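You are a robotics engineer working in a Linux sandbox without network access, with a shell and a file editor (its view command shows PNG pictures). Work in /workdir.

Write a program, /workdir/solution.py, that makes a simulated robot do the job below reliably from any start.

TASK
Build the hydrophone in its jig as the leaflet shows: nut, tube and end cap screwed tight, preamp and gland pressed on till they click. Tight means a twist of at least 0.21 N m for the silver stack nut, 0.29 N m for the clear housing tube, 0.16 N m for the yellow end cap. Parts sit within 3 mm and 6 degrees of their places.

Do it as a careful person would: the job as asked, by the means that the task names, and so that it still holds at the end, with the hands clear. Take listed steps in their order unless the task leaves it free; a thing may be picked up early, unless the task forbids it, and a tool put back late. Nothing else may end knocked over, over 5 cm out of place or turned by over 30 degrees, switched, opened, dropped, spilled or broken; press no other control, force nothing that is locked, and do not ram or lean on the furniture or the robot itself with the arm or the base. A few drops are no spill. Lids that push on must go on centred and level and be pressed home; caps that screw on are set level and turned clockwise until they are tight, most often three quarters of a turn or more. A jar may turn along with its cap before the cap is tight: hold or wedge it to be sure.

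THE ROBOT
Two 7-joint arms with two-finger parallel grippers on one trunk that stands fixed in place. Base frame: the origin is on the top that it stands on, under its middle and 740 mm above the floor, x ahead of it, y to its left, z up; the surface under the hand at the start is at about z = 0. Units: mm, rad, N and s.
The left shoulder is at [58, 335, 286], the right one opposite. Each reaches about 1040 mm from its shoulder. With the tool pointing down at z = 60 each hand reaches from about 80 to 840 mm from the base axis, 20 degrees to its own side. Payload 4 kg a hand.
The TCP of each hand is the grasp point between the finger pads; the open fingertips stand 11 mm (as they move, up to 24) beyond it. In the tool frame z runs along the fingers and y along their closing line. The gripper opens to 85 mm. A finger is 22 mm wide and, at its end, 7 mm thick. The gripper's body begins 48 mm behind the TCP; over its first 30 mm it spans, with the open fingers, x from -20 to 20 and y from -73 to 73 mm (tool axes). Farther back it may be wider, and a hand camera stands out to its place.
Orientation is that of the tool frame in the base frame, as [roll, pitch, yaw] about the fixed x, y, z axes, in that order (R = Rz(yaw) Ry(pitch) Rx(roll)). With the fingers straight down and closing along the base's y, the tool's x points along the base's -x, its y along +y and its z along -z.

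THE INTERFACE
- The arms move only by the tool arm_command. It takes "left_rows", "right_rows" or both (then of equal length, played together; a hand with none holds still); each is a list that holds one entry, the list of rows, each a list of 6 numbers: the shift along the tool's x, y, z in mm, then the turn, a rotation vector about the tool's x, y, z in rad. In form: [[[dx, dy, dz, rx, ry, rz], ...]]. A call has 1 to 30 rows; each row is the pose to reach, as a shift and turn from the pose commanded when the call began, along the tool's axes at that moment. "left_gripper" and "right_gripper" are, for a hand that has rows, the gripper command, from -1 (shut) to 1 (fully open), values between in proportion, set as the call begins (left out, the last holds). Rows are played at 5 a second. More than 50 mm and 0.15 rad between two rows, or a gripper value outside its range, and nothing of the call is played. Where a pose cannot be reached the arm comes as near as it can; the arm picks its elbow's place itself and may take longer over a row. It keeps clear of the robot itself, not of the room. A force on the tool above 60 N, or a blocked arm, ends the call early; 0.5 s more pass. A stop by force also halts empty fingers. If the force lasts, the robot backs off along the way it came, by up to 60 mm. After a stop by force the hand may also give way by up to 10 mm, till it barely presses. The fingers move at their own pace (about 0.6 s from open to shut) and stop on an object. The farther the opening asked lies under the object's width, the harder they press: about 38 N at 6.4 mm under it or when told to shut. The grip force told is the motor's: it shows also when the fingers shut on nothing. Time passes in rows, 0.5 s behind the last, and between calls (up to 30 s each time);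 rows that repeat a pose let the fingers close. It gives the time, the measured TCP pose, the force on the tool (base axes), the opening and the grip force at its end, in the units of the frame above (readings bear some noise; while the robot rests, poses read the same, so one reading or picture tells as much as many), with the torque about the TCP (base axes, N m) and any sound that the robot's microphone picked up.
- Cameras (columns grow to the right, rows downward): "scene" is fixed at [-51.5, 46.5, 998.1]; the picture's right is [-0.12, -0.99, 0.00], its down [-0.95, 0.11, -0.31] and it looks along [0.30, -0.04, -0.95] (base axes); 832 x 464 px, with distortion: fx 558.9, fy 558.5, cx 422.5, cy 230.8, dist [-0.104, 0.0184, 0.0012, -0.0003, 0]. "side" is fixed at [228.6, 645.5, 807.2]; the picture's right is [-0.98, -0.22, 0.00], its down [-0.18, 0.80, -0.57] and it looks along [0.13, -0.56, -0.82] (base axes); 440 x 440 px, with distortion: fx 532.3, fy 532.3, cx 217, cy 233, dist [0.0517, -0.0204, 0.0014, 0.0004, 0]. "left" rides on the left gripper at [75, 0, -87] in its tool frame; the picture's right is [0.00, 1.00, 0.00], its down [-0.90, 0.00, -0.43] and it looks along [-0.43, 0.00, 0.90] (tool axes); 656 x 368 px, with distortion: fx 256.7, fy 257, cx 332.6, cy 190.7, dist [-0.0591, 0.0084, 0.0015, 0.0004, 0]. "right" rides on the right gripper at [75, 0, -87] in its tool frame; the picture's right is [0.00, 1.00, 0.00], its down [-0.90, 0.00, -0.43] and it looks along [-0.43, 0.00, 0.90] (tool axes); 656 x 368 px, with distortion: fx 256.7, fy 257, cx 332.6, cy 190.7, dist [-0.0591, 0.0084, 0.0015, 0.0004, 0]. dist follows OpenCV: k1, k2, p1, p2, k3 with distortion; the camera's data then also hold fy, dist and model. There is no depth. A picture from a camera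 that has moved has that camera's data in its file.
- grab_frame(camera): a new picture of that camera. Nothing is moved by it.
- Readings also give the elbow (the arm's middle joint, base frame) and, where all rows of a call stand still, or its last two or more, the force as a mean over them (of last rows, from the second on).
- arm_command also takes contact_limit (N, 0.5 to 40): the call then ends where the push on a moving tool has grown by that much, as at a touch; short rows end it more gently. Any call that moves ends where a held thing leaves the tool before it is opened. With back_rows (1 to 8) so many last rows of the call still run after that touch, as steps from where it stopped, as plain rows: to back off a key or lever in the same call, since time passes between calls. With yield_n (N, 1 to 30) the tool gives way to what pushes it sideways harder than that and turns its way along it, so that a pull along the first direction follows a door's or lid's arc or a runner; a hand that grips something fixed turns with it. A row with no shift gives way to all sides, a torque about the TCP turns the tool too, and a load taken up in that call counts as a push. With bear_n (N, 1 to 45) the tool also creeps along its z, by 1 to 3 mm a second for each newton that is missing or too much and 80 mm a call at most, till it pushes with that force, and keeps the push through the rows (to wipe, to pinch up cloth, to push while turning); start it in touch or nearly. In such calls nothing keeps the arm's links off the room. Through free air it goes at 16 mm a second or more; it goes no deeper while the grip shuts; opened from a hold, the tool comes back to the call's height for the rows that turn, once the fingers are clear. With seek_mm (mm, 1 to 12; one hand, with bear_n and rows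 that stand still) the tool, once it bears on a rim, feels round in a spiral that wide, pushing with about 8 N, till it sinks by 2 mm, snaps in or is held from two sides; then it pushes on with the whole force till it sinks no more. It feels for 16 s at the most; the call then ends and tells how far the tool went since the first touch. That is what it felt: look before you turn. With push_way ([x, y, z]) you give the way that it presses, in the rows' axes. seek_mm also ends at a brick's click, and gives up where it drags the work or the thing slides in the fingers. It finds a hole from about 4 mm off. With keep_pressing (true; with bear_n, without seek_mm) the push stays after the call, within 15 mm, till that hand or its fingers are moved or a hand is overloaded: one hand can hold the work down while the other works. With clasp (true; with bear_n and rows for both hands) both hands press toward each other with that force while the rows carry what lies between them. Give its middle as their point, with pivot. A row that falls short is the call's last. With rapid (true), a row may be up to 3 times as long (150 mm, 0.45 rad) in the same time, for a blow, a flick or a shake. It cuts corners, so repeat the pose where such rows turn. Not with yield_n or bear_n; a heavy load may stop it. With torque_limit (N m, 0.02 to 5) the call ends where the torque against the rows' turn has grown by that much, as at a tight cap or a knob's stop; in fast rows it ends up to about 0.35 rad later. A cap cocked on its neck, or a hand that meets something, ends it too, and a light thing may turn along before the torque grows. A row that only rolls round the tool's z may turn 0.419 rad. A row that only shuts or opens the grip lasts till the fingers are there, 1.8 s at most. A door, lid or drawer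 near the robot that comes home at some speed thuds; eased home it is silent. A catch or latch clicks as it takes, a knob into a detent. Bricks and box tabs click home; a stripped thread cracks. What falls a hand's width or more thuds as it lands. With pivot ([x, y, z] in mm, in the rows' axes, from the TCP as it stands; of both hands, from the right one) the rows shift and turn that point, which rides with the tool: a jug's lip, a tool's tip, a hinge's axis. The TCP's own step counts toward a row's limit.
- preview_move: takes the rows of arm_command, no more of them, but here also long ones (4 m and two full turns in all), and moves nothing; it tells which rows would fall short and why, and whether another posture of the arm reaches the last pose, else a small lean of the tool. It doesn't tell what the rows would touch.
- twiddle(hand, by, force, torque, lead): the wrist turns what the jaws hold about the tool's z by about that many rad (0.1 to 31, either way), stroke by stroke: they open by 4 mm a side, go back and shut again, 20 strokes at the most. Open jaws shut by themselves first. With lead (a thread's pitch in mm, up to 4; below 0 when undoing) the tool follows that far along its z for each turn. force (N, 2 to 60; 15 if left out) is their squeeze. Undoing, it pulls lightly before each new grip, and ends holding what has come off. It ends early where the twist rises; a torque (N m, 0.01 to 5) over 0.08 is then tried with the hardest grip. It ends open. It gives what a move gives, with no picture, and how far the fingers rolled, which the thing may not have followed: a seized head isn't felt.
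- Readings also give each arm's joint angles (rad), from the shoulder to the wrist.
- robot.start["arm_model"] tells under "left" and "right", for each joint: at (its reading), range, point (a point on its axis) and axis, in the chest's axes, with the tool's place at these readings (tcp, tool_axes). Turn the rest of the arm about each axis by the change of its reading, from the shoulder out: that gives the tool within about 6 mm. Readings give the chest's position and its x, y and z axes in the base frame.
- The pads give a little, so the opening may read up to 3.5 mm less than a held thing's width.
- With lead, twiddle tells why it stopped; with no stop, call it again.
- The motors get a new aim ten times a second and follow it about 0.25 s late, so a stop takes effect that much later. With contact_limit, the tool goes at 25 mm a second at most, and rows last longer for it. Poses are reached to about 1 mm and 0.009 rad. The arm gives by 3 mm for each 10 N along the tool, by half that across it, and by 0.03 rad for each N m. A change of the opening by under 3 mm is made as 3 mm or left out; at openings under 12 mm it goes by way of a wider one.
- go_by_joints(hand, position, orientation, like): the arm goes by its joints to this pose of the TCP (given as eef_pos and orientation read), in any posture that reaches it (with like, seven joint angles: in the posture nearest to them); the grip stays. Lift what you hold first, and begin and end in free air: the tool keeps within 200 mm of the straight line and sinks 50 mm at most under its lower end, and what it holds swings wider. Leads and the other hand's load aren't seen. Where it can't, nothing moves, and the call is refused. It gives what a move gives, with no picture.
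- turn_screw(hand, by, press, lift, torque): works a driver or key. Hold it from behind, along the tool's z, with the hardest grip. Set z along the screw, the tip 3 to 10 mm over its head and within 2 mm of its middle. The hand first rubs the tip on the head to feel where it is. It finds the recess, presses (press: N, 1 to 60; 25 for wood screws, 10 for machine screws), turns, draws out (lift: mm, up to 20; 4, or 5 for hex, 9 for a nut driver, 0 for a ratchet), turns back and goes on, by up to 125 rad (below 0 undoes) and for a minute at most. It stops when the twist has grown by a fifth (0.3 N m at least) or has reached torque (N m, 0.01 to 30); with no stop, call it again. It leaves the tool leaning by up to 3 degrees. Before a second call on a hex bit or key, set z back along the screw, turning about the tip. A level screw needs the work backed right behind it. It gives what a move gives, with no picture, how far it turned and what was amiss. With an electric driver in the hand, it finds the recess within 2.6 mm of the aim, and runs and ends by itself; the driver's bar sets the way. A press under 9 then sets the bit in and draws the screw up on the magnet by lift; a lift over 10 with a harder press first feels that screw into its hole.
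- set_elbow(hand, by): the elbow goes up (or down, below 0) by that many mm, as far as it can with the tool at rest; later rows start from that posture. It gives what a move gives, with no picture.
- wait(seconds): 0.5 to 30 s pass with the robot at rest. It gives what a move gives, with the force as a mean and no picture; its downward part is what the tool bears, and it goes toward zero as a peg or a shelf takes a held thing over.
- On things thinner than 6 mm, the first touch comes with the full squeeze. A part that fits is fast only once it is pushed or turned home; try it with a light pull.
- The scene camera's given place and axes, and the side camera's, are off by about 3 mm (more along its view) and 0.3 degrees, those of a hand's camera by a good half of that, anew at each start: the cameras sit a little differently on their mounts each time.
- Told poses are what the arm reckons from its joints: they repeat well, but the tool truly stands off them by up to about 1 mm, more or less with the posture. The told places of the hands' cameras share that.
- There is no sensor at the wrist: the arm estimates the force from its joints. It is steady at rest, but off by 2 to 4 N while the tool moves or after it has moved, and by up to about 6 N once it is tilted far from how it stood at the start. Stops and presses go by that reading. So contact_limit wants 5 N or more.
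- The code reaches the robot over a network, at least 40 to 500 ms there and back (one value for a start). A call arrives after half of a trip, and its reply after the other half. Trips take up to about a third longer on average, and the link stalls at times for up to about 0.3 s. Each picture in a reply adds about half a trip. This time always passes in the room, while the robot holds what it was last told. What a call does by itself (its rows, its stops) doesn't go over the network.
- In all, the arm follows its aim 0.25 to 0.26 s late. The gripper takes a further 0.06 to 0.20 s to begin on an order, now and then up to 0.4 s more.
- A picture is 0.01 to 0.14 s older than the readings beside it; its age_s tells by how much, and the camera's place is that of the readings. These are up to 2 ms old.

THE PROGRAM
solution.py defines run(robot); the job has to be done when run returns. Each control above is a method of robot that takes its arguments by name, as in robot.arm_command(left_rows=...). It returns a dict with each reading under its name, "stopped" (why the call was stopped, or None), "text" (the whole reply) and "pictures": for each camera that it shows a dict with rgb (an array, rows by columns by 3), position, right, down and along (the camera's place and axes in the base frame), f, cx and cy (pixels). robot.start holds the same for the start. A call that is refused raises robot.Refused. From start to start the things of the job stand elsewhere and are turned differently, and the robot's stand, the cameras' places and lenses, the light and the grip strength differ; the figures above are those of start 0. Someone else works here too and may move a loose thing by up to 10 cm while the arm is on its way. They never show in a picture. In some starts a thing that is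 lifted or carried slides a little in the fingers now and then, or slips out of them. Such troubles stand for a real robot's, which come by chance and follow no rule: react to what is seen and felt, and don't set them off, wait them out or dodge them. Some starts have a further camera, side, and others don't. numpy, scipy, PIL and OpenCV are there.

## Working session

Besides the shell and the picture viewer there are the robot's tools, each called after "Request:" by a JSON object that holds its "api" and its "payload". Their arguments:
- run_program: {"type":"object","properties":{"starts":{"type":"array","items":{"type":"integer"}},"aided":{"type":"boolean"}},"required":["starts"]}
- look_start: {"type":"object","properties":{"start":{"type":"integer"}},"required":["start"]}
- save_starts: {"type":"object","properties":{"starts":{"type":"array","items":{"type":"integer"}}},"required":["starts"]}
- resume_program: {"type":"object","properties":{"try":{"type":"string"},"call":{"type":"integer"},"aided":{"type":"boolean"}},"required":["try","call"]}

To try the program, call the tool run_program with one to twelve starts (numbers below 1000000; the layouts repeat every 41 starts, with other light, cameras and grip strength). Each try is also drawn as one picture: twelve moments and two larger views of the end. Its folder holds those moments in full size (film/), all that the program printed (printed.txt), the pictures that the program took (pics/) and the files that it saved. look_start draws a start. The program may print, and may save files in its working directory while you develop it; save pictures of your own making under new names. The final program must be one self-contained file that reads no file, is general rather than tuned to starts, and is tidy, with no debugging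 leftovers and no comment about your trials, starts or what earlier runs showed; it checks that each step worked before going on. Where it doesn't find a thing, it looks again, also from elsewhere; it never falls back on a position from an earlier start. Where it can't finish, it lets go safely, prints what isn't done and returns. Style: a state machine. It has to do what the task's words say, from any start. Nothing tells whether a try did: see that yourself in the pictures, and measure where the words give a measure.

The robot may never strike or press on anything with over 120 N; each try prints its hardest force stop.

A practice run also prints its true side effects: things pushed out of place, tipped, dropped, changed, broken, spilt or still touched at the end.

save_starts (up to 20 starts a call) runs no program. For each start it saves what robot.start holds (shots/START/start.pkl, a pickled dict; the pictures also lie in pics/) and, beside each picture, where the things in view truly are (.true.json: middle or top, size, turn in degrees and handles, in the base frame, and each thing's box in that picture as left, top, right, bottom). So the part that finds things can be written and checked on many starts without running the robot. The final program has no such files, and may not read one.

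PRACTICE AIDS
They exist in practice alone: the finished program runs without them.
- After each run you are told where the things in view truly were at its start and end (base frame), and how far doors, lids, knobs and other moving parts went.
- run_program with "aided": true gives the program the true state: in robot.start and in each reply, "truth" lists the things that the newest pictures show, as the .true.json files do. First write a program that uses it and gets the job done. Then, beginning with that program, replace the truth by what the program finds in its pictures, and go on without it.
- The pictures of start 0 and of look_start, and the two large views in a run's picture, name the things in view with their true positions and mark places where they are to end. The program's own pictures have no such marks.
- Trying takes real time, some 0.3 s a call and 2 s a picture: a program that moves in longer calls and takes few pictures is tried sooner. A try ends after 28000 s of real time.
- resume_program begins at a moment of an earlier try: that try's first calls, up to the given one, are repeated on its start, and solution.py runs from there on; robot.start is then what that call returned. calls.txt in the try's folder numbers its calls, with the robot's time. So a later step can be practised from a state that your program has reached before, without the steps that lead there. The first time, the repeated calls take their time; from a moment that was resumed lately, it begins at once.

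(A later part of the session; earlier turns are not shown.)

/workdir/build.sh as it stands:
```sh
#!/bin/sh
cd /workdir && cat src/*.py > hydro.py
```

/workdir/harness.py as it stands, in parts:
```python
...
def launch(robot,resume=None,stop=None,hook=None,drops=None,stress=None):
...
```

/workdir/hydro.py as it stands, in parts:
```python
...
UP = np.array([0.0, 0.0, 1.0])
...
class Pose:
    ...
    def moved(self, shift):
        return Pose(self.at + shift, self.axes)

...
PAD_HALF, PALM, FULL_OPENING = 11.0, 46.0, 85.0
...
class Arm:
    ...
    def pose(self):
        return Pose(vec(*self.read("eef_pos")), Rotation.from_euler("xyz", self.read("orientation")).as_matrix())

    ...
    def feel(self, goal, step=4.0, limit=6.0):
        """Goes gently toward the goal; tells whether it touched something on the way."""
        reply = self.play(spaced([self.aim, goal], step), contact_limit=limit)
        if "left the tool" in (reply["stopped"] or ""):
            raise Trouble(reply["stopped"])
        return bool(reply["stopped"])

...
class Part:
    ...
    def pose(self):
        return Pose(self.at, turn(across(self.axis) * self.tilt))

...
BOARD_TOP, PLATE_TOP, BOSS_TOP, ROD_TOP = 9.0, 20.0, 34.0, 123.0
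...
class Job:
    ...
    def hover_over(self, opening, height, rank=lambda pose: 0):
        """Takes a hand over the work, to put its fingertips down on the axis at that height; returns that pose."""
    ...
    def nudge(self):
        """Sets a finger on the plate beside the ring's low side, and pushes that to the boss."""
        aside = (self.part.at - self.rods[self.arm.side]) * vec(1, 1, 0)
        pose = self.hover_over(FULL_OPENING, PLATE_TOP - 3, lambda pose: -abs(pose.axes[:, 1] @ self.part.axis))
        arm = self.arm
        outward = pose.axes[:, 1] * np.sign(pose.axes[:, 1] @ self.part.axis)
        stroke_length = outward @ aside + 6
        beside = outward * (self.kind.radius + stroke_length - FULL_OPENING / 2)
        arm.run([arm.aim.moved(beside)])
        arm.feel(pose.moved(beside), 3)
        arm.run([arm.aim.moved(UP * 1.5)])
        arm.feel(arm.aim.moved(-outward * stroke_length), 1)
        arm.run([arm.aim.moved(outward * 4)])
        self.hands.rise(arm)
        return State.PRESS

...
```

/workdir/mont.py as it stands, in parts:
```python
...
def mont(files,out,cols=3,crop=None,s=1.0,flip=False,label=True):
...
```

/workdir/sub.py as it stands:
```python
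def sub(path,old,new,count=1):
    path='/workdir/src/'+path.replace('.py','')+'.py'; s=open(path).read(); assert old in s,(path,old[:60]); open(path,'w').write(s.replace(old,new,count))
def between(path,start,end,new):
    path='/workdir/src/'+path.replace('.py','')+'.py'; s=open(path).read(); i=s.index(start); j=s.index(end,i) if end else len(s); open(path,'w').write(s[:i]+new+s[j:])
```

```bash
cd /workdir && for s in 105 99 96 100 106 107; do echo == $s; grep -cE "RETAKE" runs/037_start$s/log.txt; grep -c NUDGE runs/037_start$s/log.txt; done; grep -vE "ELBOW|take_stock" runs/037_start105/log.txt | tail -60 | cut -c1-230
```

```text
== 105
0
8
== 99
1
1
== 96
1
1
== 100
3
1
== 106
2
1
== 107
0
1
[112 237]     find_again shift [-0.5 -0.1 -0. ] true [445.0, 230.0, 20.0] tilt 0 err [-0.2  0.  -0.5] sc 0.59
[116 247] FIT 0 l cpu 58
[119 250]     find_held change [-1.4 -0.1 -1.7] 3.1deg true [354.0, 110.0, 140.0] tilt 3 err [0.5 0.4 0.1] sc 0.36
[119 250]     find_rod [355.1 110.3  -0. ] change [-0.2  0.2 -0. ]
[120 253] LOWER 0 l cpu 60
[123 257] INJECT seal ring off [-8.2 -6.6  0. ] z 133 width 0.0
[123 257] TROUBLE the seal ring has slipped out of the fingers
[123 257] RECOVER 0 l cpu 60
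[126 261] CHECK 0 l cpu 60
[129 263]     find_on_work seal ring [337.7 110.8  29.3] ax [-0.39 -0.01  0.92] true [341.0, 110.0, 31.0] tilt 24 err [-3.3  0.8 -1.7] sc 0.47
[129 263] NUDGE 0 l cpu 61
[134 280]       arm_command {} p [345.5, 107.8, 34.7] F [-0.6, -1.1, 2.2] Mz 0.01 w 85.3 q7 0.056 | left joints allow a turn about the tool's z of: [2.967, -4.363] stopped in row 15 (left hand): the force on the tool changed by as
[136 286]       arm_command {} p [358.8, 107.9, 35.9] F [-0.1, 0.5, 0.1] Mz -0.12 w 85.3 q7 -0.059 | left joints allow a turn about the tool's z of: [2.967, -4.363] stopped in row 17 (left hand): the force on the tool changed by a
[138 289] PRESS 0 l cpu 62
[143 304]       arm_command {'bear_n': 8} p [355.2, 114.1, 43.0] F [2.3, -1.4, 8.0] Mz -0.09 w 47.2 q7 -0.084 | left joints allow a turn about the tool's z of: [3.142, -4.363]
[145 307] CHECK 0 l cpu 62
[148 309]     find_on_work seal ring [343.4 109.2  30.3] ax [-0.38  0.    0.92] true [343.0, 110.0, 32.0] tilt 23 err [ 0.4 -0.8 -1.7] sc 0.60
[148 309] NUDGE 0 l cpu 63
[155 328]       arm_command {} p [363.5, 108.6, 33.7] F [1.0, -1.1, -0.1] Mz -0.19 w 85.3 q7 -0.084 | left joints allow a turn about the tool's z of: [3.142, -4.363] stopped in row 17 (left hand): the force on the tool changed by 
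[157 332] PRESS 0 l cpu 64
[161 343]       arm_command {} p [354.8, 115.1, 49.1] F [1.7, 1.2, 2.9] Mz -0.18 w 47.2 q7 -0.112 | left joints allow a turn about the tool's z of: [6.283, -4.363] stopped in row 11 (left hand): the force on the tool changed by as
[162 347]       arm_command {'bear_n': 8} p [354.4, 114.9, 49.0] F [2.0, 1.6, 7.8] Mz -0.22 w 47.2 q7 -0.112 | left joints allow a turn about the tool's z of: [3.142, -2.967]
[164 350] CHECK 0 l cpu 64
[167 352]     find_on_work seal ring [350.7 109.5  31.2] ax [-0.34  0.    0.94] true [350.0, 110.0, 31.0] tilt 20 err [ 0.7 -0.5  0.2] sc 0.54
[167 352] NUDGE 0 l cpu 65
[174 370]       arm_command {} p [362.9, 107.6, 33.9] F [0.2, -1.5, 0.0] Mz -0.1 w 85.3 q7 -0.101 | left joints allow a turn about the tool's z of: [3.142, -4.363] stopped in row 10 (left hand): the force on the tool changed by as
[176 373] PRESS 0 l cpu 65
[180 385]       arm_command {} p [355.1, 114.6, 49.1] F [1.8, 0.0, 2.6] Mz -0.23 w 47.2 q7 -0.108 | left joints allow a turn about the tool's z of: [3.142, -2.967] stopped in row 11 (left hand): the force on the tool changed by as
[181 389]       arm_command {'bear_n': 8} p [355.0, 114.5, 48.9] F [2.6, 0.5, 8.4] Mz -0.22 w 47.2 q7 -0.112 | left joints allow a turn about the tool's z of: [3.142, -2.967]
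[183 392] CHECK 0 l cpu 66
[186 395]     find_on_work seal ring [349.9 109.8  29.8] ax [-0.33  0.01  0.94] true [351.0, 110.0, 31.0] tilt 20 err [-1.1 -0.2 -1.2] sc 0.52
[186 395] NUDGE 0 l cpu 67
[193 415]       arm_command {} p [363.0, 107.2, 33.8] F [0.0, 0.6, 0.1] Mz -0.21 w 85.3 q7 -0.082 | left joints allow a turn about the tool's z of: [3.142, -4.363] stopped in row 11 (left hand): the force on the tool changed by as
[195 418] PRESS 0 l cpu 67
[199 430]       arm_command {} p [354.9, 114.8, 49.0] F [1.7, 0.5, 3.2] Mz -0.2 w 47.2 q7 -0.136 | left joints allow a turn about the tool's z of: [6.283, -2.967] stopped in row 11 (left hand): the force on the tool changed by as 
[200 434]       arm_command {'bear_n': 8} p [354.6, 114.7, 48.9] F [2.3, 0.9, 8.5] Mz -0.24 w 47.2 q7 -0.133 | left joints allow a turn about the tool's z of: [6.283, -2.967]
[202 436] CHECK 0 l cpu 68
[205 441]     find_on_work seal ring [349.7 110.8  30.2] ax [-0.33  0.01  0.94] true [351.0, 110.0, 31.0] tilt 20 err [-1.3  0.8 -0.8] sc 0.41
[205 441] NUDGE 0 l cpu 69
[212 461]       arm_command {} p [362.6, 108.1, 33.3] F [-1.8, -0.1, -0.4] Mz -0.14 w 85.3 q7 -0.052 | left joints allow a turn about the tool's z of: [2.967, -4.363] stopped in row 12 (left hand): the force on the tool changed by
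[214 464] PRESS 0 l cpu 69
[218 476]       arm_command {} p [355.3, 114.4, 49.0] F [1.7, 0.4, 2.7] Mz -0.22 w 47.2 q7 -0.15 | left joints allow a turn about the tool's z of: [6.283, -2.967] stopped in row 11 (left hand): the force on the tool changed by as 
[219 480]       arm_command {'bear_n': 8} p [355.1, 114.2, 48.7] F [1.8, 1.1, 8.8] Mz -0.27 w 47.2 q7 -0.157 | left joints allow a turn about the tool's z of: [6.283, -2.967]
[221 483] CHECK 0 l cpu 70
[224 485]     find_on_work seal ring [351.3 109.5  30. ] ax [-0.35 -0.01  0.93] true [351.0, 110.0, 31.0] tilt 20 err [ 0.3 -0.5 -1. ] sc 0.61
[224 485] NUDGE 0 l cpu 71
[231 504]       arm_command {} p [362.8, 107.9, 33.7] F [0.0, -0.7, -0.7] Mz -0.24 w 85.3 q7 -0.325 | left joints allow a turn about the tool's z of: [6.283, -2.967] stopped in row 10 (left hand): the force on the tool changed by 
[233 507] PRESS 0 l cpu 71
[237 518]       arm_command {} p [354.1, 114.2, 48.9] F [2.5, -0.3, 2.8] Mz -0.38 w 47.2 q7 -0.154 | left joints allow a turn about the tool's z of: [6.283, -4.363] stopped in row 11 (left hand): the force on the tool changed by a
[238 522]       arm_command {'bear_n': 8} p [353.9, 113.8, 48.7] F [3.3, 1.6, 9.6] Mz -0.39 w 47.6 q7 -0.115 | left joints allow a turn about the tool's z of: [6.283, -4.363]
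[240 525] CHECK 0 l cpu 71
[243 527]     find_on_work seal ring [350.1 109.6  31.1] ax [-0.34  0.02  0.94] true [350.0, 110.0, 31.0] tilt 20 err [ 0.1 -0.4  0.1] sc 0.53
[243 527] NUDGE 0 l cpu 72
[250 546]       arm_command {} p [363.3, 108.1, 33.7] F [-1.6, -1.0, 0.7] Mz 0.01 w 85.3 q7 -0.056 | left joints allow a turn about the tool's z of: [6.283, -4.363] stopped in row 10 (left hand): the force on the tool changed by a
[252 549] PRESS 0 l cpu 73
[258 572]       arm_command {} p [354.3, 114.2, 48.6] F [1.8, 0.1, 1.5] Mz -0.08 w 47.2 q7 -0.136 | left joints allow a turn about the tool's z of: [6.283, -2.967] stopped in row 11 (left hand): the force on the tool changed by as
[259 575]       arm_command {'bear_n': 8} p [354.2, 114.1, 48.4] F [2.6, 0.4, 5.5] Mz -0.12 w 47.6 q7 -0.147 | left joints allow a turn about the tool's z of: [6.283, -2.967]
[261 578] CHECK 0 l cpu 73
[264 582]     find_on_work seal ring [349.9 109.3  30.4] ax [-0.34  0.01  0.94] true [350.0, 110.0, 31.0] tilt 20 err [-0.1 -0.7 -0.6] sc 0.50
[264 582] NUDGE 0 l cpu 74
```

```bash
cd /workdir && cat src/e_plans.py
```

```text
# ---------------------------------------------------------------- where the hand goes

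YAWS = np.array([turn(UP * rad(degrees)) for degrees in range(0, 360, 15)])
LEANS = (0, 12, -12, 24, -24, 35, -35, 45, -45)
FLOOR_GAP = 1.2           # the fingertips stay this far over what a part lies on
STEEPEST_SET_DOWN = rad(92)


class Lay(Enum):
    """How a part that can't go on directly is set down, to be taken again: the tilt of its axis."""
    UPRIGHT = 0.0
    TIPPED = rad(48)      # a flat part falls onto its face from there
    LYING = math.pi / 2
    ANYHOW = None         # as it comes, with the fingers straight down


@dataclass
class Pinch:
    """A way to pinch a part: the line on it that the pads should cover, and the tool orientations for that."""
    part: Part
    line: np.ndarray
    axes: np.ndarray
    width: float
    opening: float
    wall: float = 0.0


@dataclass(eq=False)
class Grasp:
    side: str
    pose: Pose
    pinch: Pinch
    cost: float
    free_height: float    # over which nothing stands in the hand's way here

    @cached_property
    def held(self):
        return self.pinch.part.seen_from(self.pose)

    @cached_property
    def hover(self):
        """The pose from which the hand comes in."""
        lowest = self.pose.to_world(hand_points(self.pinch.opening))[:, 2].min()
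        way = self.pose.axes[:, 2]
        return self.pose.moved(way * max(self.free_height - lowest, 45) / way[2])


def fits_directly(held):
    """Whether a part that is held like this can go straight onto the work."""
    slant = math.degrees(angle_between(held.axis, -UP))
    return abs(held.axis[1]) < 0.3 and any(abs(slant - allowed) < 1 for allowed in held.kind.slants)


def raised(pose, points, height):
    """The pose, lifted till none of its points is below that height."""
    return pose.moved(UP * max(height - pose.to_world(points)[:, 2].min(), 0))


def axes_closing_along(closing, ways, leans):
    """Tool orientations with the fingers along these ways, and with these leans from the steepest way."""
    steepest = unit(closing * closing[2] - UP)
    leaning = [turn(closing * rad(lean)) @ steepest for lean in leans]
    ways = ways + [way for way in leaning if all(way @ other < math.cos(rad(3)) for other in ways)]
    return [np.column_stack([np.cross(closing, way), closing, way]) for way in ways if way[2] < -0.64]


def pinches(part, cramped):
    """The ways to pinch a part; in a cramped place also those that grip it less well."""
    kind, flat = part.kind, abs(part.axis[2]) > math.cos(rad(40))
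    gap = 7 if cramped else kind.opening - kind.width
    spins = range(0, 360, 15) if flat else [end + roll for end in (0, 180) for roll in (0, 15, -15, 28, -28)]
    for turned in [part, replace(part, axis=-part.axis)][:1 + (kind.either_way and not flat)]:
        axes = []
        for spin in spins:
            closing = turn(turned.axis * rad(spin)) @ across(turned.axis)
            level = abs(closing[2]) < 0.03
            if level or flat or cramped:
                ways = [turn(closing * rad(slant)) @ -turned.axis for s in kind.slants for slant in {s, -s}]
                axes += axes_closing_along(closing, ways, LEANS if not kind.wall and (level or not flat) else ())
        span = kind.hold if flat and turned.axis[2] > 0 else kind.waist
        line = turned.at + np.linspace(*span, 16)[:, None] * turned.axis
        room = kind.half - span[1]
        for shift in (0, room, -room, -2 * room) if cramped and room > 5 else (0,):
            for wall in {kind.wall, -kind.wall} if axes else ():
                yield Pinch(turned, line + shift * turned.axis, np.array(axes), kind.width, kind.width + gap, wall)
    if cramped and abs(part.axis[2]) < 0.65 and 2 * kind.half + gap < FULL_OPENING:
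        axes = np.array(axes_closing_along(part.axis, [], LEANS) + axes_closing_along(-part.axis, [], LEANS))
        level, rim = across(part.axis), max(kind.radius - 8, 0)
        upward = np.cross(part.axis, level)
        for aside, rise in ((0, 0), (6, 0), (-6, 0), (0, rim), (0.7 * rim, 0.7 * rim), (-0.7 * rim, 0.7 * rim)):
            line = part.at + aside * level + (rise + np.linspace(-1, 2, 16)[:, None]) * upward
            yield Pinch(part, line, axes, 2 * kind.half, 2 * kind.half + gap)


def place_pads(bench, pinch):
    """For each orientation, the TCP that covers the pinch's line best, and the share that it covers."""
    tip, axes, middle = tip_reach(pinch.width), pinch.axes, pinch.line.mean(0)
    along = np.abs(axes[:, :, 2] @ (pinch.line[-1] - middle))
    crosswise = np.linalg.norm(np.cross(axes[:, :, 2], pinch.part.axis), axis=1)
    if pinch.wall:
        offsets, depth = -7.5 * np.sign(axes[:, 2, :1]), along + 2.5
    else:
        offsets = np.tile(vec(0, 2.5, -2.5, 5, -5, 7, -7), (len(axes), 1))
        depth = along + min(pinch.part.kind.radius, 9) * crosswise
    places = np.stack(np.broadcast_arrays(offsets, pinch.wall, tip - depth[:, None]), -1)
    at = middle - np.einsum("nij,nkj->nki", axes, places)
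    edges = ((pinch.width / 2, tip), (pinch.width / 2 + 7, tip), (pinch.opening / 2 + 7, tip_reach(pinch.opening)))
    corners = np.array([[(x, side * y, z) for x in (PAD_HALF, -PAD_HALF) for y, z in edges] for side in (1, -1)])
    corners = at[:, :, None, None] + np.einsum("nij,fcj->nfci", axes, corners)[:, None]
    lack = (bench.floor(corners, 1).max(-1) + FLOOR_GAP - corners[..., 2].min(-1)).max(-1).clip(0)
    upward = unit(UP - axes[:, :, 1] * axes[:, 2:, 1])
    at = at + (upward / upward[:, 2:])[:, None] * lack[..., None]
    local = np.einsum("nkpi,nij->nkpj", pinch.line - at[:, :, None], axes)
    covered = (np.abs(local[..., 0]) < PAD_HALF + 0.1) & (local[..., 2] < tip + 0.1 - 1.5 * crosswise[:, None, None])
    shares = covered.mean(-1) - np.abs(local[..., 0].mean(-1)) / 60
    return at[np.arange(len(at)), shares.argmax(1)], shares.max(1)


def crossing(bench, side, places):
    """A cost for reaching over to the other arm's side."""
    return np.maximum(-SIDES[side] * (places[..., 1] - bench.jig[1]) - 40, 0) / 200


def find_grasps(bench, part, hands, cramped):
    """All grasps of the part that are in reach, best first; hands tells how each tool stands now."""
    grasps, free_height = [], bench.work_top() + 20 if bench.is_on_work(part) else TRAVEL_HEIGHT
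    for pinch in pinches(part, cramped):
        at, cover = place_pads(bench, pinch)
        fingers = pinch.axes[:, :, 2]
        for side, now in hands.items():
            slack = np.min([posture(side, p, pinch.axes).slack for p in (at, at - 75 * fingers, at + 80 * UP)], 0)
            costs = (strain(slack) + 2 * (1 - cover) + np.arccos(np.minimum(-fingers[:, 2], 1)) ** 2
                     + 2 * np.abs(pinch.axes[:, 2, 1]) + np.linalg.norm(pinch.line.mean(0) - part.at) / 60
                     + crossing(bench, side, part.at)
                     + 0.08 * np.linalg.norm(rotvec_of(now.axes.T @ pinch.axes), axis=1))
            grasps += [Grasp(side, Pose(at[i], pinch.axes[i]), pinch, costs[i], free_height)
                       for i in np.flatnonzero((slack > 0) & (cover > 0.3))]
    return sorted(grasps, key=lambda grasp: grasp.cost)


def has_room(grasp, obstacles, gap):
    """Whether the open fingers keep that gap from the obstacles on their way in, and the housing some more."""
    fingers, housing = finger_points(grasp.pinch.opening), housing_points(grasp.pinch.opening)
    if grasp.pose.to_world(housing)[:, 2].min() < BOARD_TOP + 10:
        return False
    return all(clearance(p.to_world(fingers), obstacles, gap) >= gap
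               and clearance(p.to_world(housing), obstacles, gap + 5) >= gap + 5
               for p in (grasp.pose.towards(grasp.hover, share) for share in (0, 1, 0.25, 0.5)))


def resting_axes(held, lay):
    """Tool orientations, one for each yaw, that lay the held part like that."""
    if lay is Lay.ANYHOW:
        return YAWS @ TOOL_DOWN
    axis = TOOL_DOWN @ held.axis
    way = unit(axis * vec(1, 1, 0) + vec(0.01, 0, 0))
    return YAWS @ shortest_turn(axis, way * math.sin(lay.value) + UP * math.cos(lay.value)) @ TOOL_DOWN


def holding(held, axes, at, axis):
    """The tool pose, turned least from those axes, that holds the part at that place with its axis that way."""
    axes = shortest_turn(axes @ held.axis, axis) @ axes
    return Pose(at - axes @ held.at, axes)


def upright_poses(side, at, now):
    """Poses at that place with the fingers down, the easiest first."""
    axes = YAWS @ TOOL_DOWN
    costs = strain(posture(side, at, axes).slack) + 0.1 * np.linalg.norm(rotvec_of(now.axes.T @ axes), axis=1)
    return [Pose(at, axes[i]) for i in np.argsort(costs)]


def entry_height(bench, kind):
    """The height of a part's middle as it waits over the work."""
    return bench.work_top() + kind.half + 12


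def fit_poses(bench, side, held, now):
    """Tool poses that hold the part over the work with a free way down, best first."""
    step, top = bench.step_of(held.kind), entry_height(bench, held.kind)
    points = hand_points(held.kind.opening)
    obstacles = bench.obstacles()[len(bench.work()):] + waiting_arm(side)
    options = []
    for axes in resting_axes(held, Lay.UPRIGHT):
        pose = Pose(bench.jig + UP * top - axes @ held.at, axes)
        slack = postures(side, [pose.moved(UP * 30), pose, pose.moved(UP * (step.home - top))]).slack.min()
        if slack > 0:
            options.append((strain(slack) + 0.1 * np.linalg.norm(rotvec_of(now.axes.T @ axes)), pose))
    for _, pose in sorted(options, key=lambda option: option[0]):
        path = [pose.moved(UP * (z - top)).to_world(points) for z in np.linspace(top, max(step.rest, 40), 4)]
        if all(bench.is_clear(p, obstacles, 8) for p in path):
            yield pose


def touch_poses(bench, side, now, opening, height):
    """Tool poses with the fingertips at that height on the work's axis and a free way down, best first.
    Far under the rod's top the fingers lean, so that the hand passes the rod."""
    lean = rad(38) if height < ROD_TOP - 60 else 0
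    axes, rise = YAWS @ tool_axes(0, lean), UP * (bench.work_top() + 40 - height)
    at = bench.jig + UP * height - axes @ vec(PAD_HALF * bool(lean), 0, tip_reach(opening))
    slack = np.minimum(posture(side, at, axes).slack, posture(side, at + rise, axes).slack)
    obstacles = bench.obstacles()[len(bench.work()):] + waiting_arm(side)
    for i in np.argsort(strain(slack) + 0.1 * np.linalg.norm(rotvec_of(now.axes.T @ axes), axis=1)):
        path = [Pose(at[i] + share * rise, axes[i]).to_world(housing_points(opening)) for share in (0, 0.3, 0.6, 1)]
        if slack[i] > 0 and all(bench.is_clear(points, obstacles, 10) for points in path):
            yield Pose(at[i], axes[i])


def free_spots(bench, part):
    """Level places with room for the part, on the board or beside it."""
    x, y = np.meshgrid(np.arange(-190, 130, 30.0), np.arange(-440, 441, 30.0))
    spots = bench.jig + np.column_stack([x.ravel(), y.ravel(), np.zeros(x.size)])
    size = math.hypot(part.kind.radius, part.kind.half * (part.kind is not TUBE))
    spots[:, 2] = bench.floor(spots)
    room = np.min([o.distance(spots + UP * 6) for o in bench.obstacles(but=part)], 0) - size
    level = bench.floor(spots, size + 8) == spots[:, 2]
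    inside = bench.box(BOARD_FROM + vec(size + 8, size + 8, 0), BOARD_TO - vec(size + 8, size + 8, 0))
    level &= (spots[:, 2] == 0) | (inside.distance(spots * vec(1, 1, 0)) <= 0)
    free = level & (room > 16) & (spots[:, 2] < PLATE_TOP)
    return spots[free], room[free]


def drop_for(held, lay):
    """How far the held part falls when it is laid like that, as the hand must stay clear; None if too far."""
    turned = Pose(0 * UP, resting_axes(held, lay)[0])
    resting = held.carried_to(turned)
    tips, housing = (turned.to_world(points)[:, 2].min() - resting.at[2] + resting.depth
                     for points in (finger_points(held.kind.width), housing_points(FULL_OPENING)))
    drop = max(0.6 - tips, 10 - housing, 0)
    return drop if drop <= (16 if lay is Lay.ANYHOW or held.kind.flat else 5) else None


def set_down_poses(bench, part, side, held, lay):
    """Tool poses that set the held part down like that, best first."""
    kind, drop = held.kind, drop_for(held, lay)
    if drop is None:
        return
    spots, room = free_spots(bench, part)
    axes = resting_axes(held, lay)
    resting = held.carried_to(Pose(0 * UP, axes[0]))
    at = (spots + UP * (resting.depth + drop))[:, None] - axes @ held.at
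    slack = np.minimum(posture(side, at, axes).slack, posture(side, at + UP * 90, axes).slack)
    from_above = np.max([posture(s, spots + UP * 2 * kind.half, YAWS[:, None] @ TOOL_DOWN).slack for s in SIDES], (0, 1))
    liked_room, liked_distance = (90, 340) if kind is TUBE else (45, 0)
    costs = strain(slack) + (strain(from_above) + crossing(bench, side, spots) - np.minimum(room, liked_room) / 45
                             + np.abs(np.linalg.norm(spots - bench.jig, axis=1) - liked_distance) / 300)[:, None]
    lowest = at[..., 2] + (housing_points(FULL_OPENING) @ axes[0][2]).min()
    costs[(slack < 0.03) | (lowest < BOARD_TOP + 9.9)] = math.inf
    obstacles, points = bench.obstacles(but=part) + waiting_arm(side), hand_points(kind.opening)
    used = Counter()
    for index in np.argsort(costs, axis=None)[:min(600, np.isfinite(costs).sum())]:
        place, yaw = divmod(index, len(axes))
        pose, variety = Pose(at[place, yaw], axes[yaw]), yaw // 2 if lay is Lay.LYING else place
        if used[variety] < 2 and all(bench.is_clear(p.to_world(points), obstacles, 10)
                                     for p in (pose, pose.moved(UP * 70))):
            used[variety] += 1
            yield pose


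def plan_picks(bench, part, hands, regrasps=2):
    """Ways to take the part, best first: a grasp, and how to set it down if it can't go on directly."""
    obstacles = {side: bench.obstacles(but=part) + waiting_arm(side) for side in hands}

    @cache
    def grasps(cramped):
        return find_grasps(bench, part, hands, cramped) if regrasps > 1 or not cramped else []

    def roomy(options, gap):
        return (grasp for grasp in options if has_room(grasp, obstacles[grasp.side], gap))

    def direct(cramped):
        for gap in (6, 2):
            for grasp in roomy((grasp for grasp in grasps(cramped) if fits_directly(grasp.held)), gap):
                if any(fit_poses(bench, grasp.side, grasp.held, grasp.pose)):
                    yield grasp, None

    def staged(cramped, lay):
        leans = {grasp: angle_between(resting_axes(grasp.held, lay)[0][:, 2], -UP) for grasp in grasps(cramped)}
        ranked = sorted((g for g in leans if leans[g] < STEEPEST_SET_DOWN), key=lambda g: g.cost + 0.7 * leans[g] ** 2)
        for grasp in islice(roomy((g for g in ranked if drop_for(g.held, lay) is not None), 2), 4 * regrasps):
            if any(useful_set_downs(bench, part, grasp.side, grasp.held, lay, hands)):
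                yield grasp, lay

    for tight in (False, True):
        yield from direct(tight)
        if regrasps > 0 and part.kind.stands:
            yield from staged(tight, Lay.UPRIGHT)
    if regrasps > 1:
        for lay, tight in product([Lay.TIPPED] * part.kind.flat + [Lay.LYING], (False, True)):
            yield from staged(tight, lay) if part.tilt > rad(50) else ()
        for tight, least_gap in ((False, 2), (True, 2), (True, -1.5)):
            yield from ((grasp, Lay.ANYHOW) for grasp in roomy(grasps(tight), least_gap))


def useful_set_downs(bench, part, side, held, lay, hands):
    """The set-down poses from which the part can be taken again in a better way."""
    rest = replace(bench, loose=[other for other in bench.loose if other is not part])
    for pose in islice(set_down_poses(bench, part, side, held, lay), 0, 8, 2):
        placed = held.carried_to(pose)
        placed = rest.laid(replace(placed, axis=UP) if lay is Lay.TIPPED else placed)
        if any(plan_picks(rest, placed, hands, regrasps=int(lay is Lay.LYING and part.kind.stands))):
            yield pose


def view_poses(bench, side, target, liked_axes, slant, taken=()):
    """Tool poses from which the open hand's camera sees the target at that slant from above, best first.
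    They keep away from the camera places that were taken before."""
    axes = np.concatenate([[liked_axes]] + [YAWS @ tool_axes(0, rad(lean)) for lean in (0, -20, 20, 38)])
    turning = np.linalg.norm(rotvec_of(liked_axes.T @ axes), axis=1)
    options = []
    for distance, (x, y) in product((165, 205, 260), ((-0.2, 0.36), (-0.2, -0.36), (-0.3, 0), (-0.85, 0))):
        sight = axes @ unit(vec(x, y, 1))
        at = target - axes @ CAMERA_IN_TOOL - distance * sight
        slack = posture(side, at, axes).slack
        costs = strain(slack) / 2 + 3 * np.abs(np.arccos(-sight[:, 2]) - slant) + distance / 150 + 0.3 * turning
        for place in taken:
            costs += 2 * np.maximum(sight @ unit(target - place) - 0.8, 0) / 0.2
        options += [(costs[i], Pose(at[i], axes[i])) for i in np.flatnonzero(slack > 0)]
    obstacles = bench.travel_obstacles()
    screens = [body for body in bench.tall_things() if body.distance(target) > 20]
    for _, pose in sorted(options, key=lambda option: option[0]):
        line = np.linspace(pose.to_world(CAMERA_IN_TOOL), target, 20)
        if clearance(pose.to_world(hand_envelope()), obstacles) > 12 and clearance(line, screens) > 5:
            yield pose


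def survey_poses(bench, side):
    """Tool poses over the work, turned all round, in which the hand's camera sees most of the board."""
    for roll, height, shift in ((45, 150, 75), (45, 175, 0), (135, 175, 0), (225, 175, 0), (315, 175, 0), (225, 150, 75)):
        axes = tool_axes(bearing(bench.jig - shoulder(side)) - SIDES[side] * rad(roll))
        yield Pose(bench.jig + UP * (height + bench.work_top() - ROD_TOP) - shift * axes[:, 0], axes)
```

```bash
cd /workdir && ls runs/037_start105/pics | tail -12; cat mont.py
```

```text
196_left.json
196_left.png
217_left.json
217_left.png
238_left.json
238_left.png
259_left.json
259_left.png
279_left.json
279_left.png
302_left.json
302_left.png
import cv2,numpy as np,sys
def mont(files,out,cols=3,crop=None,s=1.0,flip=False,label=True):
    ims=[]
    for f in files:
        im=cv2.imread(f) if isinstance(f,str) else f
        if crop: im=im[crop[1]:crop[3],crop[0]:crop[2]]
        if flip: im=im[::-1,::-1]
        im=np.ascontiguousarray(cv2.resize(im,None,fx=s,fy=s,interpolation=cv2.INTER_CUBIC if s>1 else cv2.INTER_AREA))
        if label and isinstance(f,str): cv2.putText(im,f.split('/')[-1][:-4],(3,14),0,0.5,(255,0,255),1)
        ims.append(im)
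    H=max(i.shape[0] for i in ims); W=max(i.shape[1] for i in ims)
    ims=[cv2.copyMakeBorder(i,0,H-i.shape[0],0,W-i.shape[1],0) for i in ims]
    while len(ims)%cols: ims.append(np.zeros_like(ims[0]))
    cv2.imwrite(out,np.vstack([np.hstack(ims[i:i+cols]) for i in range(0,len(ims),cols)]))
```

```bash
cd /workdir && ls runs/037_start105/film; python - <<'E'
from mont import mont
d='runs/037_start105/pics/'
import glob
f=sorted(glob.glob(d+'*left.png'))[-6:]
mont(f,'v/a.png',cols=2)
E
```

```text
00_0s.png
01_23s.png
02_44s.png
03_91s.png
04_126s.png
05_150s.png
06_178s.png
07_228s.png
08_297s.png
09_382s.png
10_480s.png
11_582s.png
```

View /workdir/v/a.png

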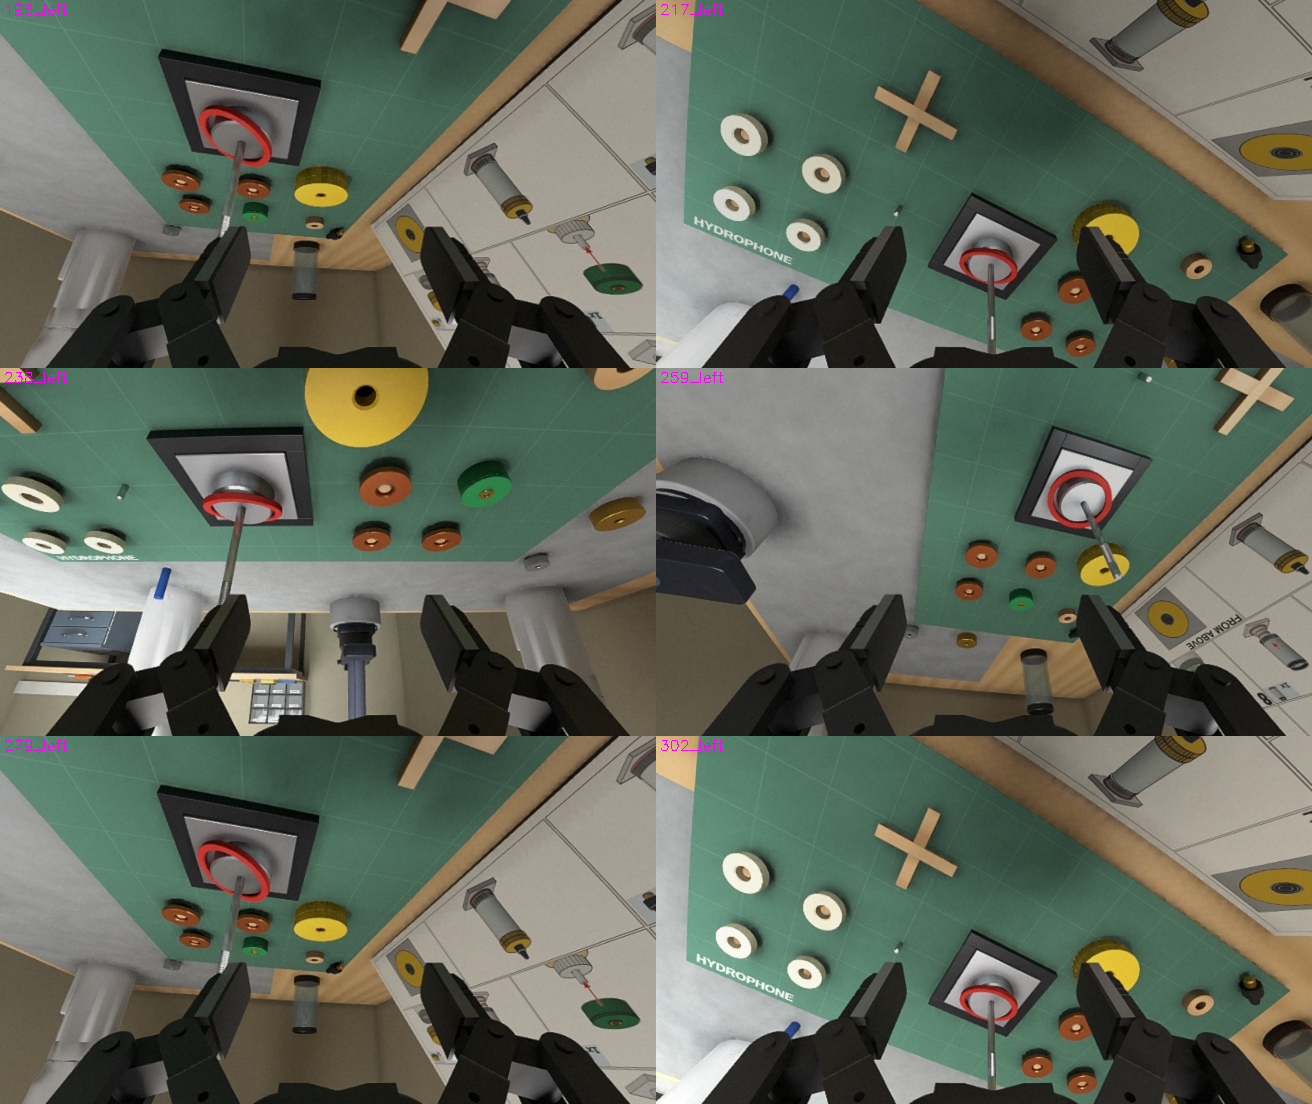

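```bash
cd /workdir && python - <<'E'
from sub import *
sub('j_job','''        """Sets a finger on the plate beside the ring's low side, and pushes that to the boss."""''','''        """Brings a finger down beside the ring's low side, and pushes that to the boss."""''')
sub('j_job','''self.hover_over(FULL_OPENING, PLATE_TOP - 3, lambda''','''self.hover_over(FULL_OPENING, PLATE_TOP + 1.5, lambda''')
sub('j_job','''        arm.feel(pose.moved(beside), 3)
        arm.run([arm.aim.moved(UP * 1.5)])
''','''        if arm.feel(pose.moved(beside), 3):
            arm.run([arm.aim.moved(UP * 1.5)])
''')
E
./build.sh; cat > solution.py <<'E'
import sys,time
sys.path.insert(0,'/workdir')
from harness import launch,slot,work_drops
T0=time.time()
def run(robot):
    launch(robot,resume=('037_start105',129),stop=lambda job,name: job.troubles>=9 or job.bench.done>=1 or time.time()-T0>3000)
E
for s in 99 100; do grep -vE "ELBOW|take_stock" runs/037_start$s/log.txt | grep -B4 -A14 RETAKE | cut -c1-200 | head -48; done
```

```text
[306 620] TROUBLE the contact ring has slipped out of the fingers
[306 620] RECOVER 5 l cpu 96
[309 624] CHECK 5 l cpu 96
[312 626]     find_on_work contact ring [306.3 -40.1  76.4] ax [ 0.17 -0.65  0.74] true [306.0, -41.0, 77.0] tilt 40 err [ 0.3  0.9 -0.6] sc 0.29
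[312 626] RETAKE 5 l cpu 97
[322 648] FIT 5 r cpu 97
[325 650]     find_held change [-0.7 -0.  -0.7] 1.9deg true [306.0, -39.0, 138.0] tilt 4 err [-0.5  0.5 -0.2] sc 0.45
[325 650]     find_rod [305.2 -39.9  -0. ] change [ 0.1 -0.1 -0. ]
[326 652] LOWER 5 r cpu 97
[330 665] CHECK 5 r cpu 97
[333 667]     find_on_work contact ring [304.8 -40.3  57.2] ax [-0.    0.01  1.  ] true [305.0, -41.0, 58.0] tilt 0 err [-0.2  0.7 -0.8] sc 0.34
[333 667] CHOOSE 6 r cpu 98
[333 667] LOOK 6 r cpu 98
[339 675] PICK 6 r cpu 100
[343 678]     find_again shift [-0.4  0.1 -0. ] true [235.0, 200.0, 21.0] tilt 0 err [-0.   0.3 -0.1] sc 0.62
[347 688] FIT 6 r cpu 100
[350 692]     find_held change [-0.1 -0.   0.1] 0.2deg true [306.0, -40.0, 139.0] tilt 0 err [0.3 0.2 0.1] sc 0.44
[350 692]     find_rod [305.2 -40.1  -0. ] change [ 0.  -0.3 -0. ]
[351 694] LOWER 6 r cpu 101
[220 415] TROUBLE the contact ring has slipped out of the fingers
[220 415] RECOVER 3 r cpu 82
[224 421] CHECK 3 r cpu 82
[227 424]     find_on_work contact ring [355.7  10.2  77.8] ax [ 0.42 -0.14  0.89] true [355.0, 9.0, 77.0] tilt 28 err [0.7 1.2 0.8] sc 0.39
[227 424] RETAKE 3 r cpu 83
[235 438] FIT 3 r cpu 83
[238 439]     find_held change [-0.1 -0.   0.2] 1.5deg true [354.0, 9.0, 137.0] tilt 2 err [0.6 0.6 0. ] sc 0.44
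[238 439]     find_rod [355.5  10.8  -0. ] change [-0.1 -0.2 -0. ]
[239 440] LOWER 3 r cpu 84
[243 452] CHECK 3 r cpu 84
[246 456]     find_on_work contact ring [355.3  11.1  44.1] ax [-0.   -0.01  1.  ] true [354.0, 10.0, 45.0] tilt 0 err [ 1.3  1.1 -0.9] sc 0.26
[246 456] CHOOSE 4 r cpu 84
[246 456] LOOK 4 r cpu 84
[254 467] PICK 4 l cpu 88
[258 471]     find_again shift [-0.  0.  0.] true [285.0, 180.0, 21.0] tilt 0 err [ 0.4 -0.1  0. ] sc 0.69
[262 480] FIT 4 l cpu 88
[265 482]     find_held change [-0.2  0.1  0. ] 0.8deg true [355.0, 10.0, 139.0] tilt 1 err [-0.5 -0.5 -0.1] sc 0.24
[265 482]     find_rod [355.    9.8  -0. ] change [ 0.1 -0.1 -0. ]
[266 484] LOWER 4 l cpu 89
--
[298 523] TROUBLE the contact ring has slipped out of the fingers
[298 523] RECOVER 5 r cpu 93
[301 526] CHECK 5 r cpu 93
[304 529]     find_on_work contact ring [354.5  10.1  77.9] ax [-0.51 -0.37  0.77] true [354.0, 9.0, 77.0] tilt 39 err [0.5 1.1 0.9] sc 0.34
[304 529] RETAKE 5 r cpu 93
[315 553] FIT 5 l cpu 93
[318 554]     find_held change [ 0.4 -0.   1. ] 0.3deg true [354.0, 10.0, 137.0] tilt 1 err [ 0.2 -0.3 -1.1] sc 0.57
[318 554]     find_rod [354.8   9.5  -0. ] change [-0.1 -0.4 -0. ]
[319 555] LOWER 5 l cpu 94
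[323 567] CHECK 5 l cpu 94
[326 570]     find_on_work contact ring [354.9   9.6  56.4] ax [0. 0. 1.] true [354.0, 10.0, 58.0] tilt 0 err [ 0.9 -0.4 -1.6] sc 0.31
[326 570] CHOOSE 6 l cpu 94
[326 570] LOOK 6 l cpu 94
[332 575] PICK 6 l cpu 99
[336 582]     find_again shift [-0.1 -0.5  0. ] true [360.0, 250.0, 21.0] tilt 0 err [ 0.4 -0.6 -0.1] sc 0.65
[340 590] FIT 6 l cpu 100
[343 592]     find_held change [-0.5  0.  -0.4] 0.4deg true [355.0, 10.0, 140.0] tilt 2 err [-0.2  0.1 -0.4] sc 0.32
[343 592]     find_rod [354.9   9.4  -0. ] change [-0.  -0.5 -0. ]
[344 594] LOWER 6 l cpu 101
--
[404 670] TROUBLE the piezo ring has slipped out of the fingers
[404 670] RECOVER 8 r cpu 108
[407 673] CHECK 8 r cpu 108
[410 674]     find_on_work piezo ring [356.5   9.6  80.5] ax [ 0.21 -0.14  0.97] true [357.0, 9.0, 81.0] tilt 15 err [-0.5  0.6 -0.5] sc 0.61
[410 674] RETAKE 8 r cpu 109
[418 688] FIT 8 r cpu 109
[421 688]     find_held change [-0.  -0.3 -0. ] 0.6deg true [355.0, 9.0, 139.0] tilt 1 err [-0.5  1.  -0.1] sc 0.35
[421 688]     find_rod [355.4  10.8  -0. ] change [-0.2 -0.2 -0. ]
```

Request:
{"api": "resume_program", "payload": {"try": "037_start105", "call": 129, "aided": true}}

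```text
start 105: the program ran to its end; ended at 351 s after 37 calls; force stops 0; side effects: none; picture: runs/038_start105/film.png
truly, at the start (base frame, mm): red seal ring middle [445.0, 230.0, 20.0], turned -88.0 degrees; blue insulating sleeve middle [174.0, 284.0, 23.0], turned -168.0 degrees; cream piezo ring middle [360.0, 280.0, 21.0], turned -94.0 degrees; copper contact ring middle [285.0, 5.0, 20.0], turned -85.0 degrees; cream piezo ring middle [360.0, 350.0, 21.0], turned -89.0 degrees; copper contact ring middle [285.0, -65.0, 20.0], turned -89.0 degrees; cream piezo ring middle [285.0, 280.0, 21.0], turned -89.0 degrees; copper contact ring middle [360.0, 5.0, 20.0], turned -90.0 degrees; cream piezo ring middle [285.0, 350.0, 21.0], turned -94.0 degrees; brass tail weight middle [315.0, -232.0, 7.0], turned -146.0 degrees; silver stack nut middle [210.0, -224.0, 7.0], turned 159.0 degrees; green preamp can middle [362.0, -69.0, 18.0], turned 38.0 degrees; clear housing tube middle [494.0, 156.0, 35.0], turned 53.0 degrees; yellow end cap middle [433.0, 28.0, 19.0], turned 80.0 degrees; black cable gland middle [492.0, -132.0, 18.0], turned 156.0 degrees; hydrophone leaflet middle [642.0, 100.0, 133.0], turned -89.0 degrees
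truly, at the end (base frame, mm): red seal ring middle [356.0, 110.0, 22.0], turned -85.0 degrees; blue insulating sleeve middle [174.0, 284.0, 23.0], turned -168.0 degrees; cream piezo ring middle [360.0, 280.0, 21.0], turned -94.0 degrees; copper contact ring middle [285.0, 5.0, 20.0], turned -85.0 degrees; cream piezo ring middle [360.0, 350.0, 21.0], turned -89.0 degrees; copper contact ring middle [285.0, -65.0, 20.0], turned -89.0 degrees; cream piezo ring middle [285.0, 280.0, 21.0], turned -89.0 degrees; copper contact ring middle [360.0, 5.0, 20.0], turned -90.0 degrees; cream piezo ring middle [285.0, 350.0, 21.0], turned -94.0 degrees; brass tail weight middle [315.0, -232.0, 7.0], turned -146.0 degrees; silver stack nut middle [210.0, -224.0, 7.0], turned 159.0 degrees; green preamp can middle [362.0, -69.0, 18.0], turned 38.0 degrees; clear housing tube middle [467.0, -270.0, 56.0], turned 153.0 degrees; yellow end cap middle [433.0, 28.0, 19.0], turned 80.0 degrees; black cable gland middle [492.0, -132.0, 18.0], turned 156.0 degrees; hydrophone foot middle [355.0, 110.0, 66.0], turned -90.0 degrees
Not done: sleeve, piezo ring, contact ring, piezo ring, contact ring, piezo ring, contact ring, piezo ring, tail weight, stack nut, preamp, housing tube, end cap, cable gland.
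sim 350 real 53 cpu 4 MB 147
```

```bash
cd /workdir && grep -vE "ELBOW|take_stock" runs/037_start99/log.txt | grep -B12 -A50 "does not go on" | cut -c1-220 | head -80
```

```text
[403 768] FIT 8 l cpu 107
[406 772]     find_held change [0.  0.1 0.4] 0.5deg true [306.0, -40.0, 139.0] tilt 1 err [0.5 0.7 0.5] sc 0.39
[406 772]     find_rod [305.7 -39.4  -0. ] change [-0.1 -0.  -0. ]
[407 774] LOWER 8 l cpu 108
[409 782]       arm_command {} p [305.3, -39.6, 100.6] F [0.6, 0.8, 1.3] Mz -0.13 w 32.6 q7 -2.206 | left joints allow a turn about the tool's z of: [6.109, -2.094] stopped in row 3 (left hand): the force on the tool cha
[410 791]       arm_command {'bear_n': 7, 'seek_mm': 3} p [304.6, -37.5, 100.8] F [0.5, -1.5, 0.2] Mz -0.43 w 32.6 q7 -2.187 | left joints allow a turn about the tool's z of: [6.109, -2.094] the left tool went since the 
[412 794]       arm_command {} p [304.7, -37.4, 100.7] F [0.3, -0.6, 1.4] Mz -0.39 w 32.6 q7 -2.187 | left joints allow a turn about the tool's z of: [6.109, -2.094] stopped in row 4 (left hand): the force on the tool ch
[413 811]       arm_command {'bear_n': 7, 'seek_mm': 3} p [305.4, -39.6, 100.3] F [-1.5, 1.0, 7.2] Mz -0.15 w 32.6 q7 -2.157 | left joints allow a turn about the tool's z of: [6.109, -2.094] the left tool went since the 
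[415 814]       arm_command {} p [305.2, -39.6, 100.4] F [0.2, 0.1, 1.2] Mz -0.13 w 32.6 q7 -2.166 | left joints allow a turn about the tool's z of: [6.109, -2.094] stopped in row 4 (left hand): the force on the tool cha
[416 822]       arm_command {'bear_n': 7, 'seek_mm': 3} p [303.6, -37.9, 100.7] F [1.8, 0.0, -0.9] Mz -0.16 w 32.6 q7 -2.175 | left joints allow a turn about the tool's z of: [6.109, -2.094] the left tool went since the 
[418 824]       arm_command {} p [303.3, -38.2, 100.7] F [0.4, 0.4, 0.7] Mz -0.22 w 32.6 q7 -2.173 | left joints allow a turn about the tool's z of: [6.109, -2.094] stopped in row 4 (left hand): the force on the tool cha
[419 842]       arm_command {'bear_n': 7, 'seek_mm': 3} p [305.1, -40.0, 100.5] F [-1.8, 0.3, 6.8] Mz -0.27 w 32.6 q7 -2.152 | left joints allow a turn about the tool's z of: [6.109, -2.094] the left tool went since the 
[420 843] TROUBLE the piezo ring does not go on
[420 843] RECOVER 8 l cpu 108
[422 846] STAGE 8 l cpu 108
[424 849]       arm_command {} p [416.7, -29.6, 112.7] F [-0.1, 0.0, 1.2] Mz -0.08 w 0.0 q7 -1.932 | left joints allow a turn about the tool's z of: [5.76, -2.094] stopped in row 10 (left hand): the held thing left the t
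[424 849] TROUBLE stopped in row 10 (left hand): the held thing left the tool; the commanded pose is now the measured one
[424 849] RECOVER 8 l cpu 108
[426 852] SEARCH 8 l cpu 108
[429 856] LOOK 8 r cpu 109
[435 864] PICK 8 r cpu 111
[439 868]     find_again shift [-0.1 -0.1 -0. ] true [417.0, -32.0, 13.0] tilt 0 err [ 0.   0.5 -0.1] sc 0.66
[443 877] FIT 8 r cpu 111
[446 880]     find_held change [-0.1  0.   0.4] 0.7deg true [306.0, -40.0, 139.0] tilt 0 err [-0.2  0.1 -0.2] sc 0.40
[446 880]     find_rod [304.9 -39.9  -0. ] change [-0.3 -0.1 -0. ]
[447 883] LOWER 8 r cpu 112
[449 892]       arm_command {} p [304.8, -39.4, 96.6] F [1.4, -1.6, 3.5] Mz 0.22 w 33.9 q7 -1.632 | right joints allow a turn about the tool's z of: [2.269, -6.109] stopped in row 5 (right hand): the force on the tool ch
[451 895] CHECK 8 r cpu 112
[454 897]     find_on_work piezo ring [305.3 -39.9  76.5] ax [-0. -0.  1.] true [305.0, -40.0, 77.0] tilt 0 err [ 0.3  0.1 -0.5] sc 0.56
[454 897] CHOOSE 9 r cpu 112
```

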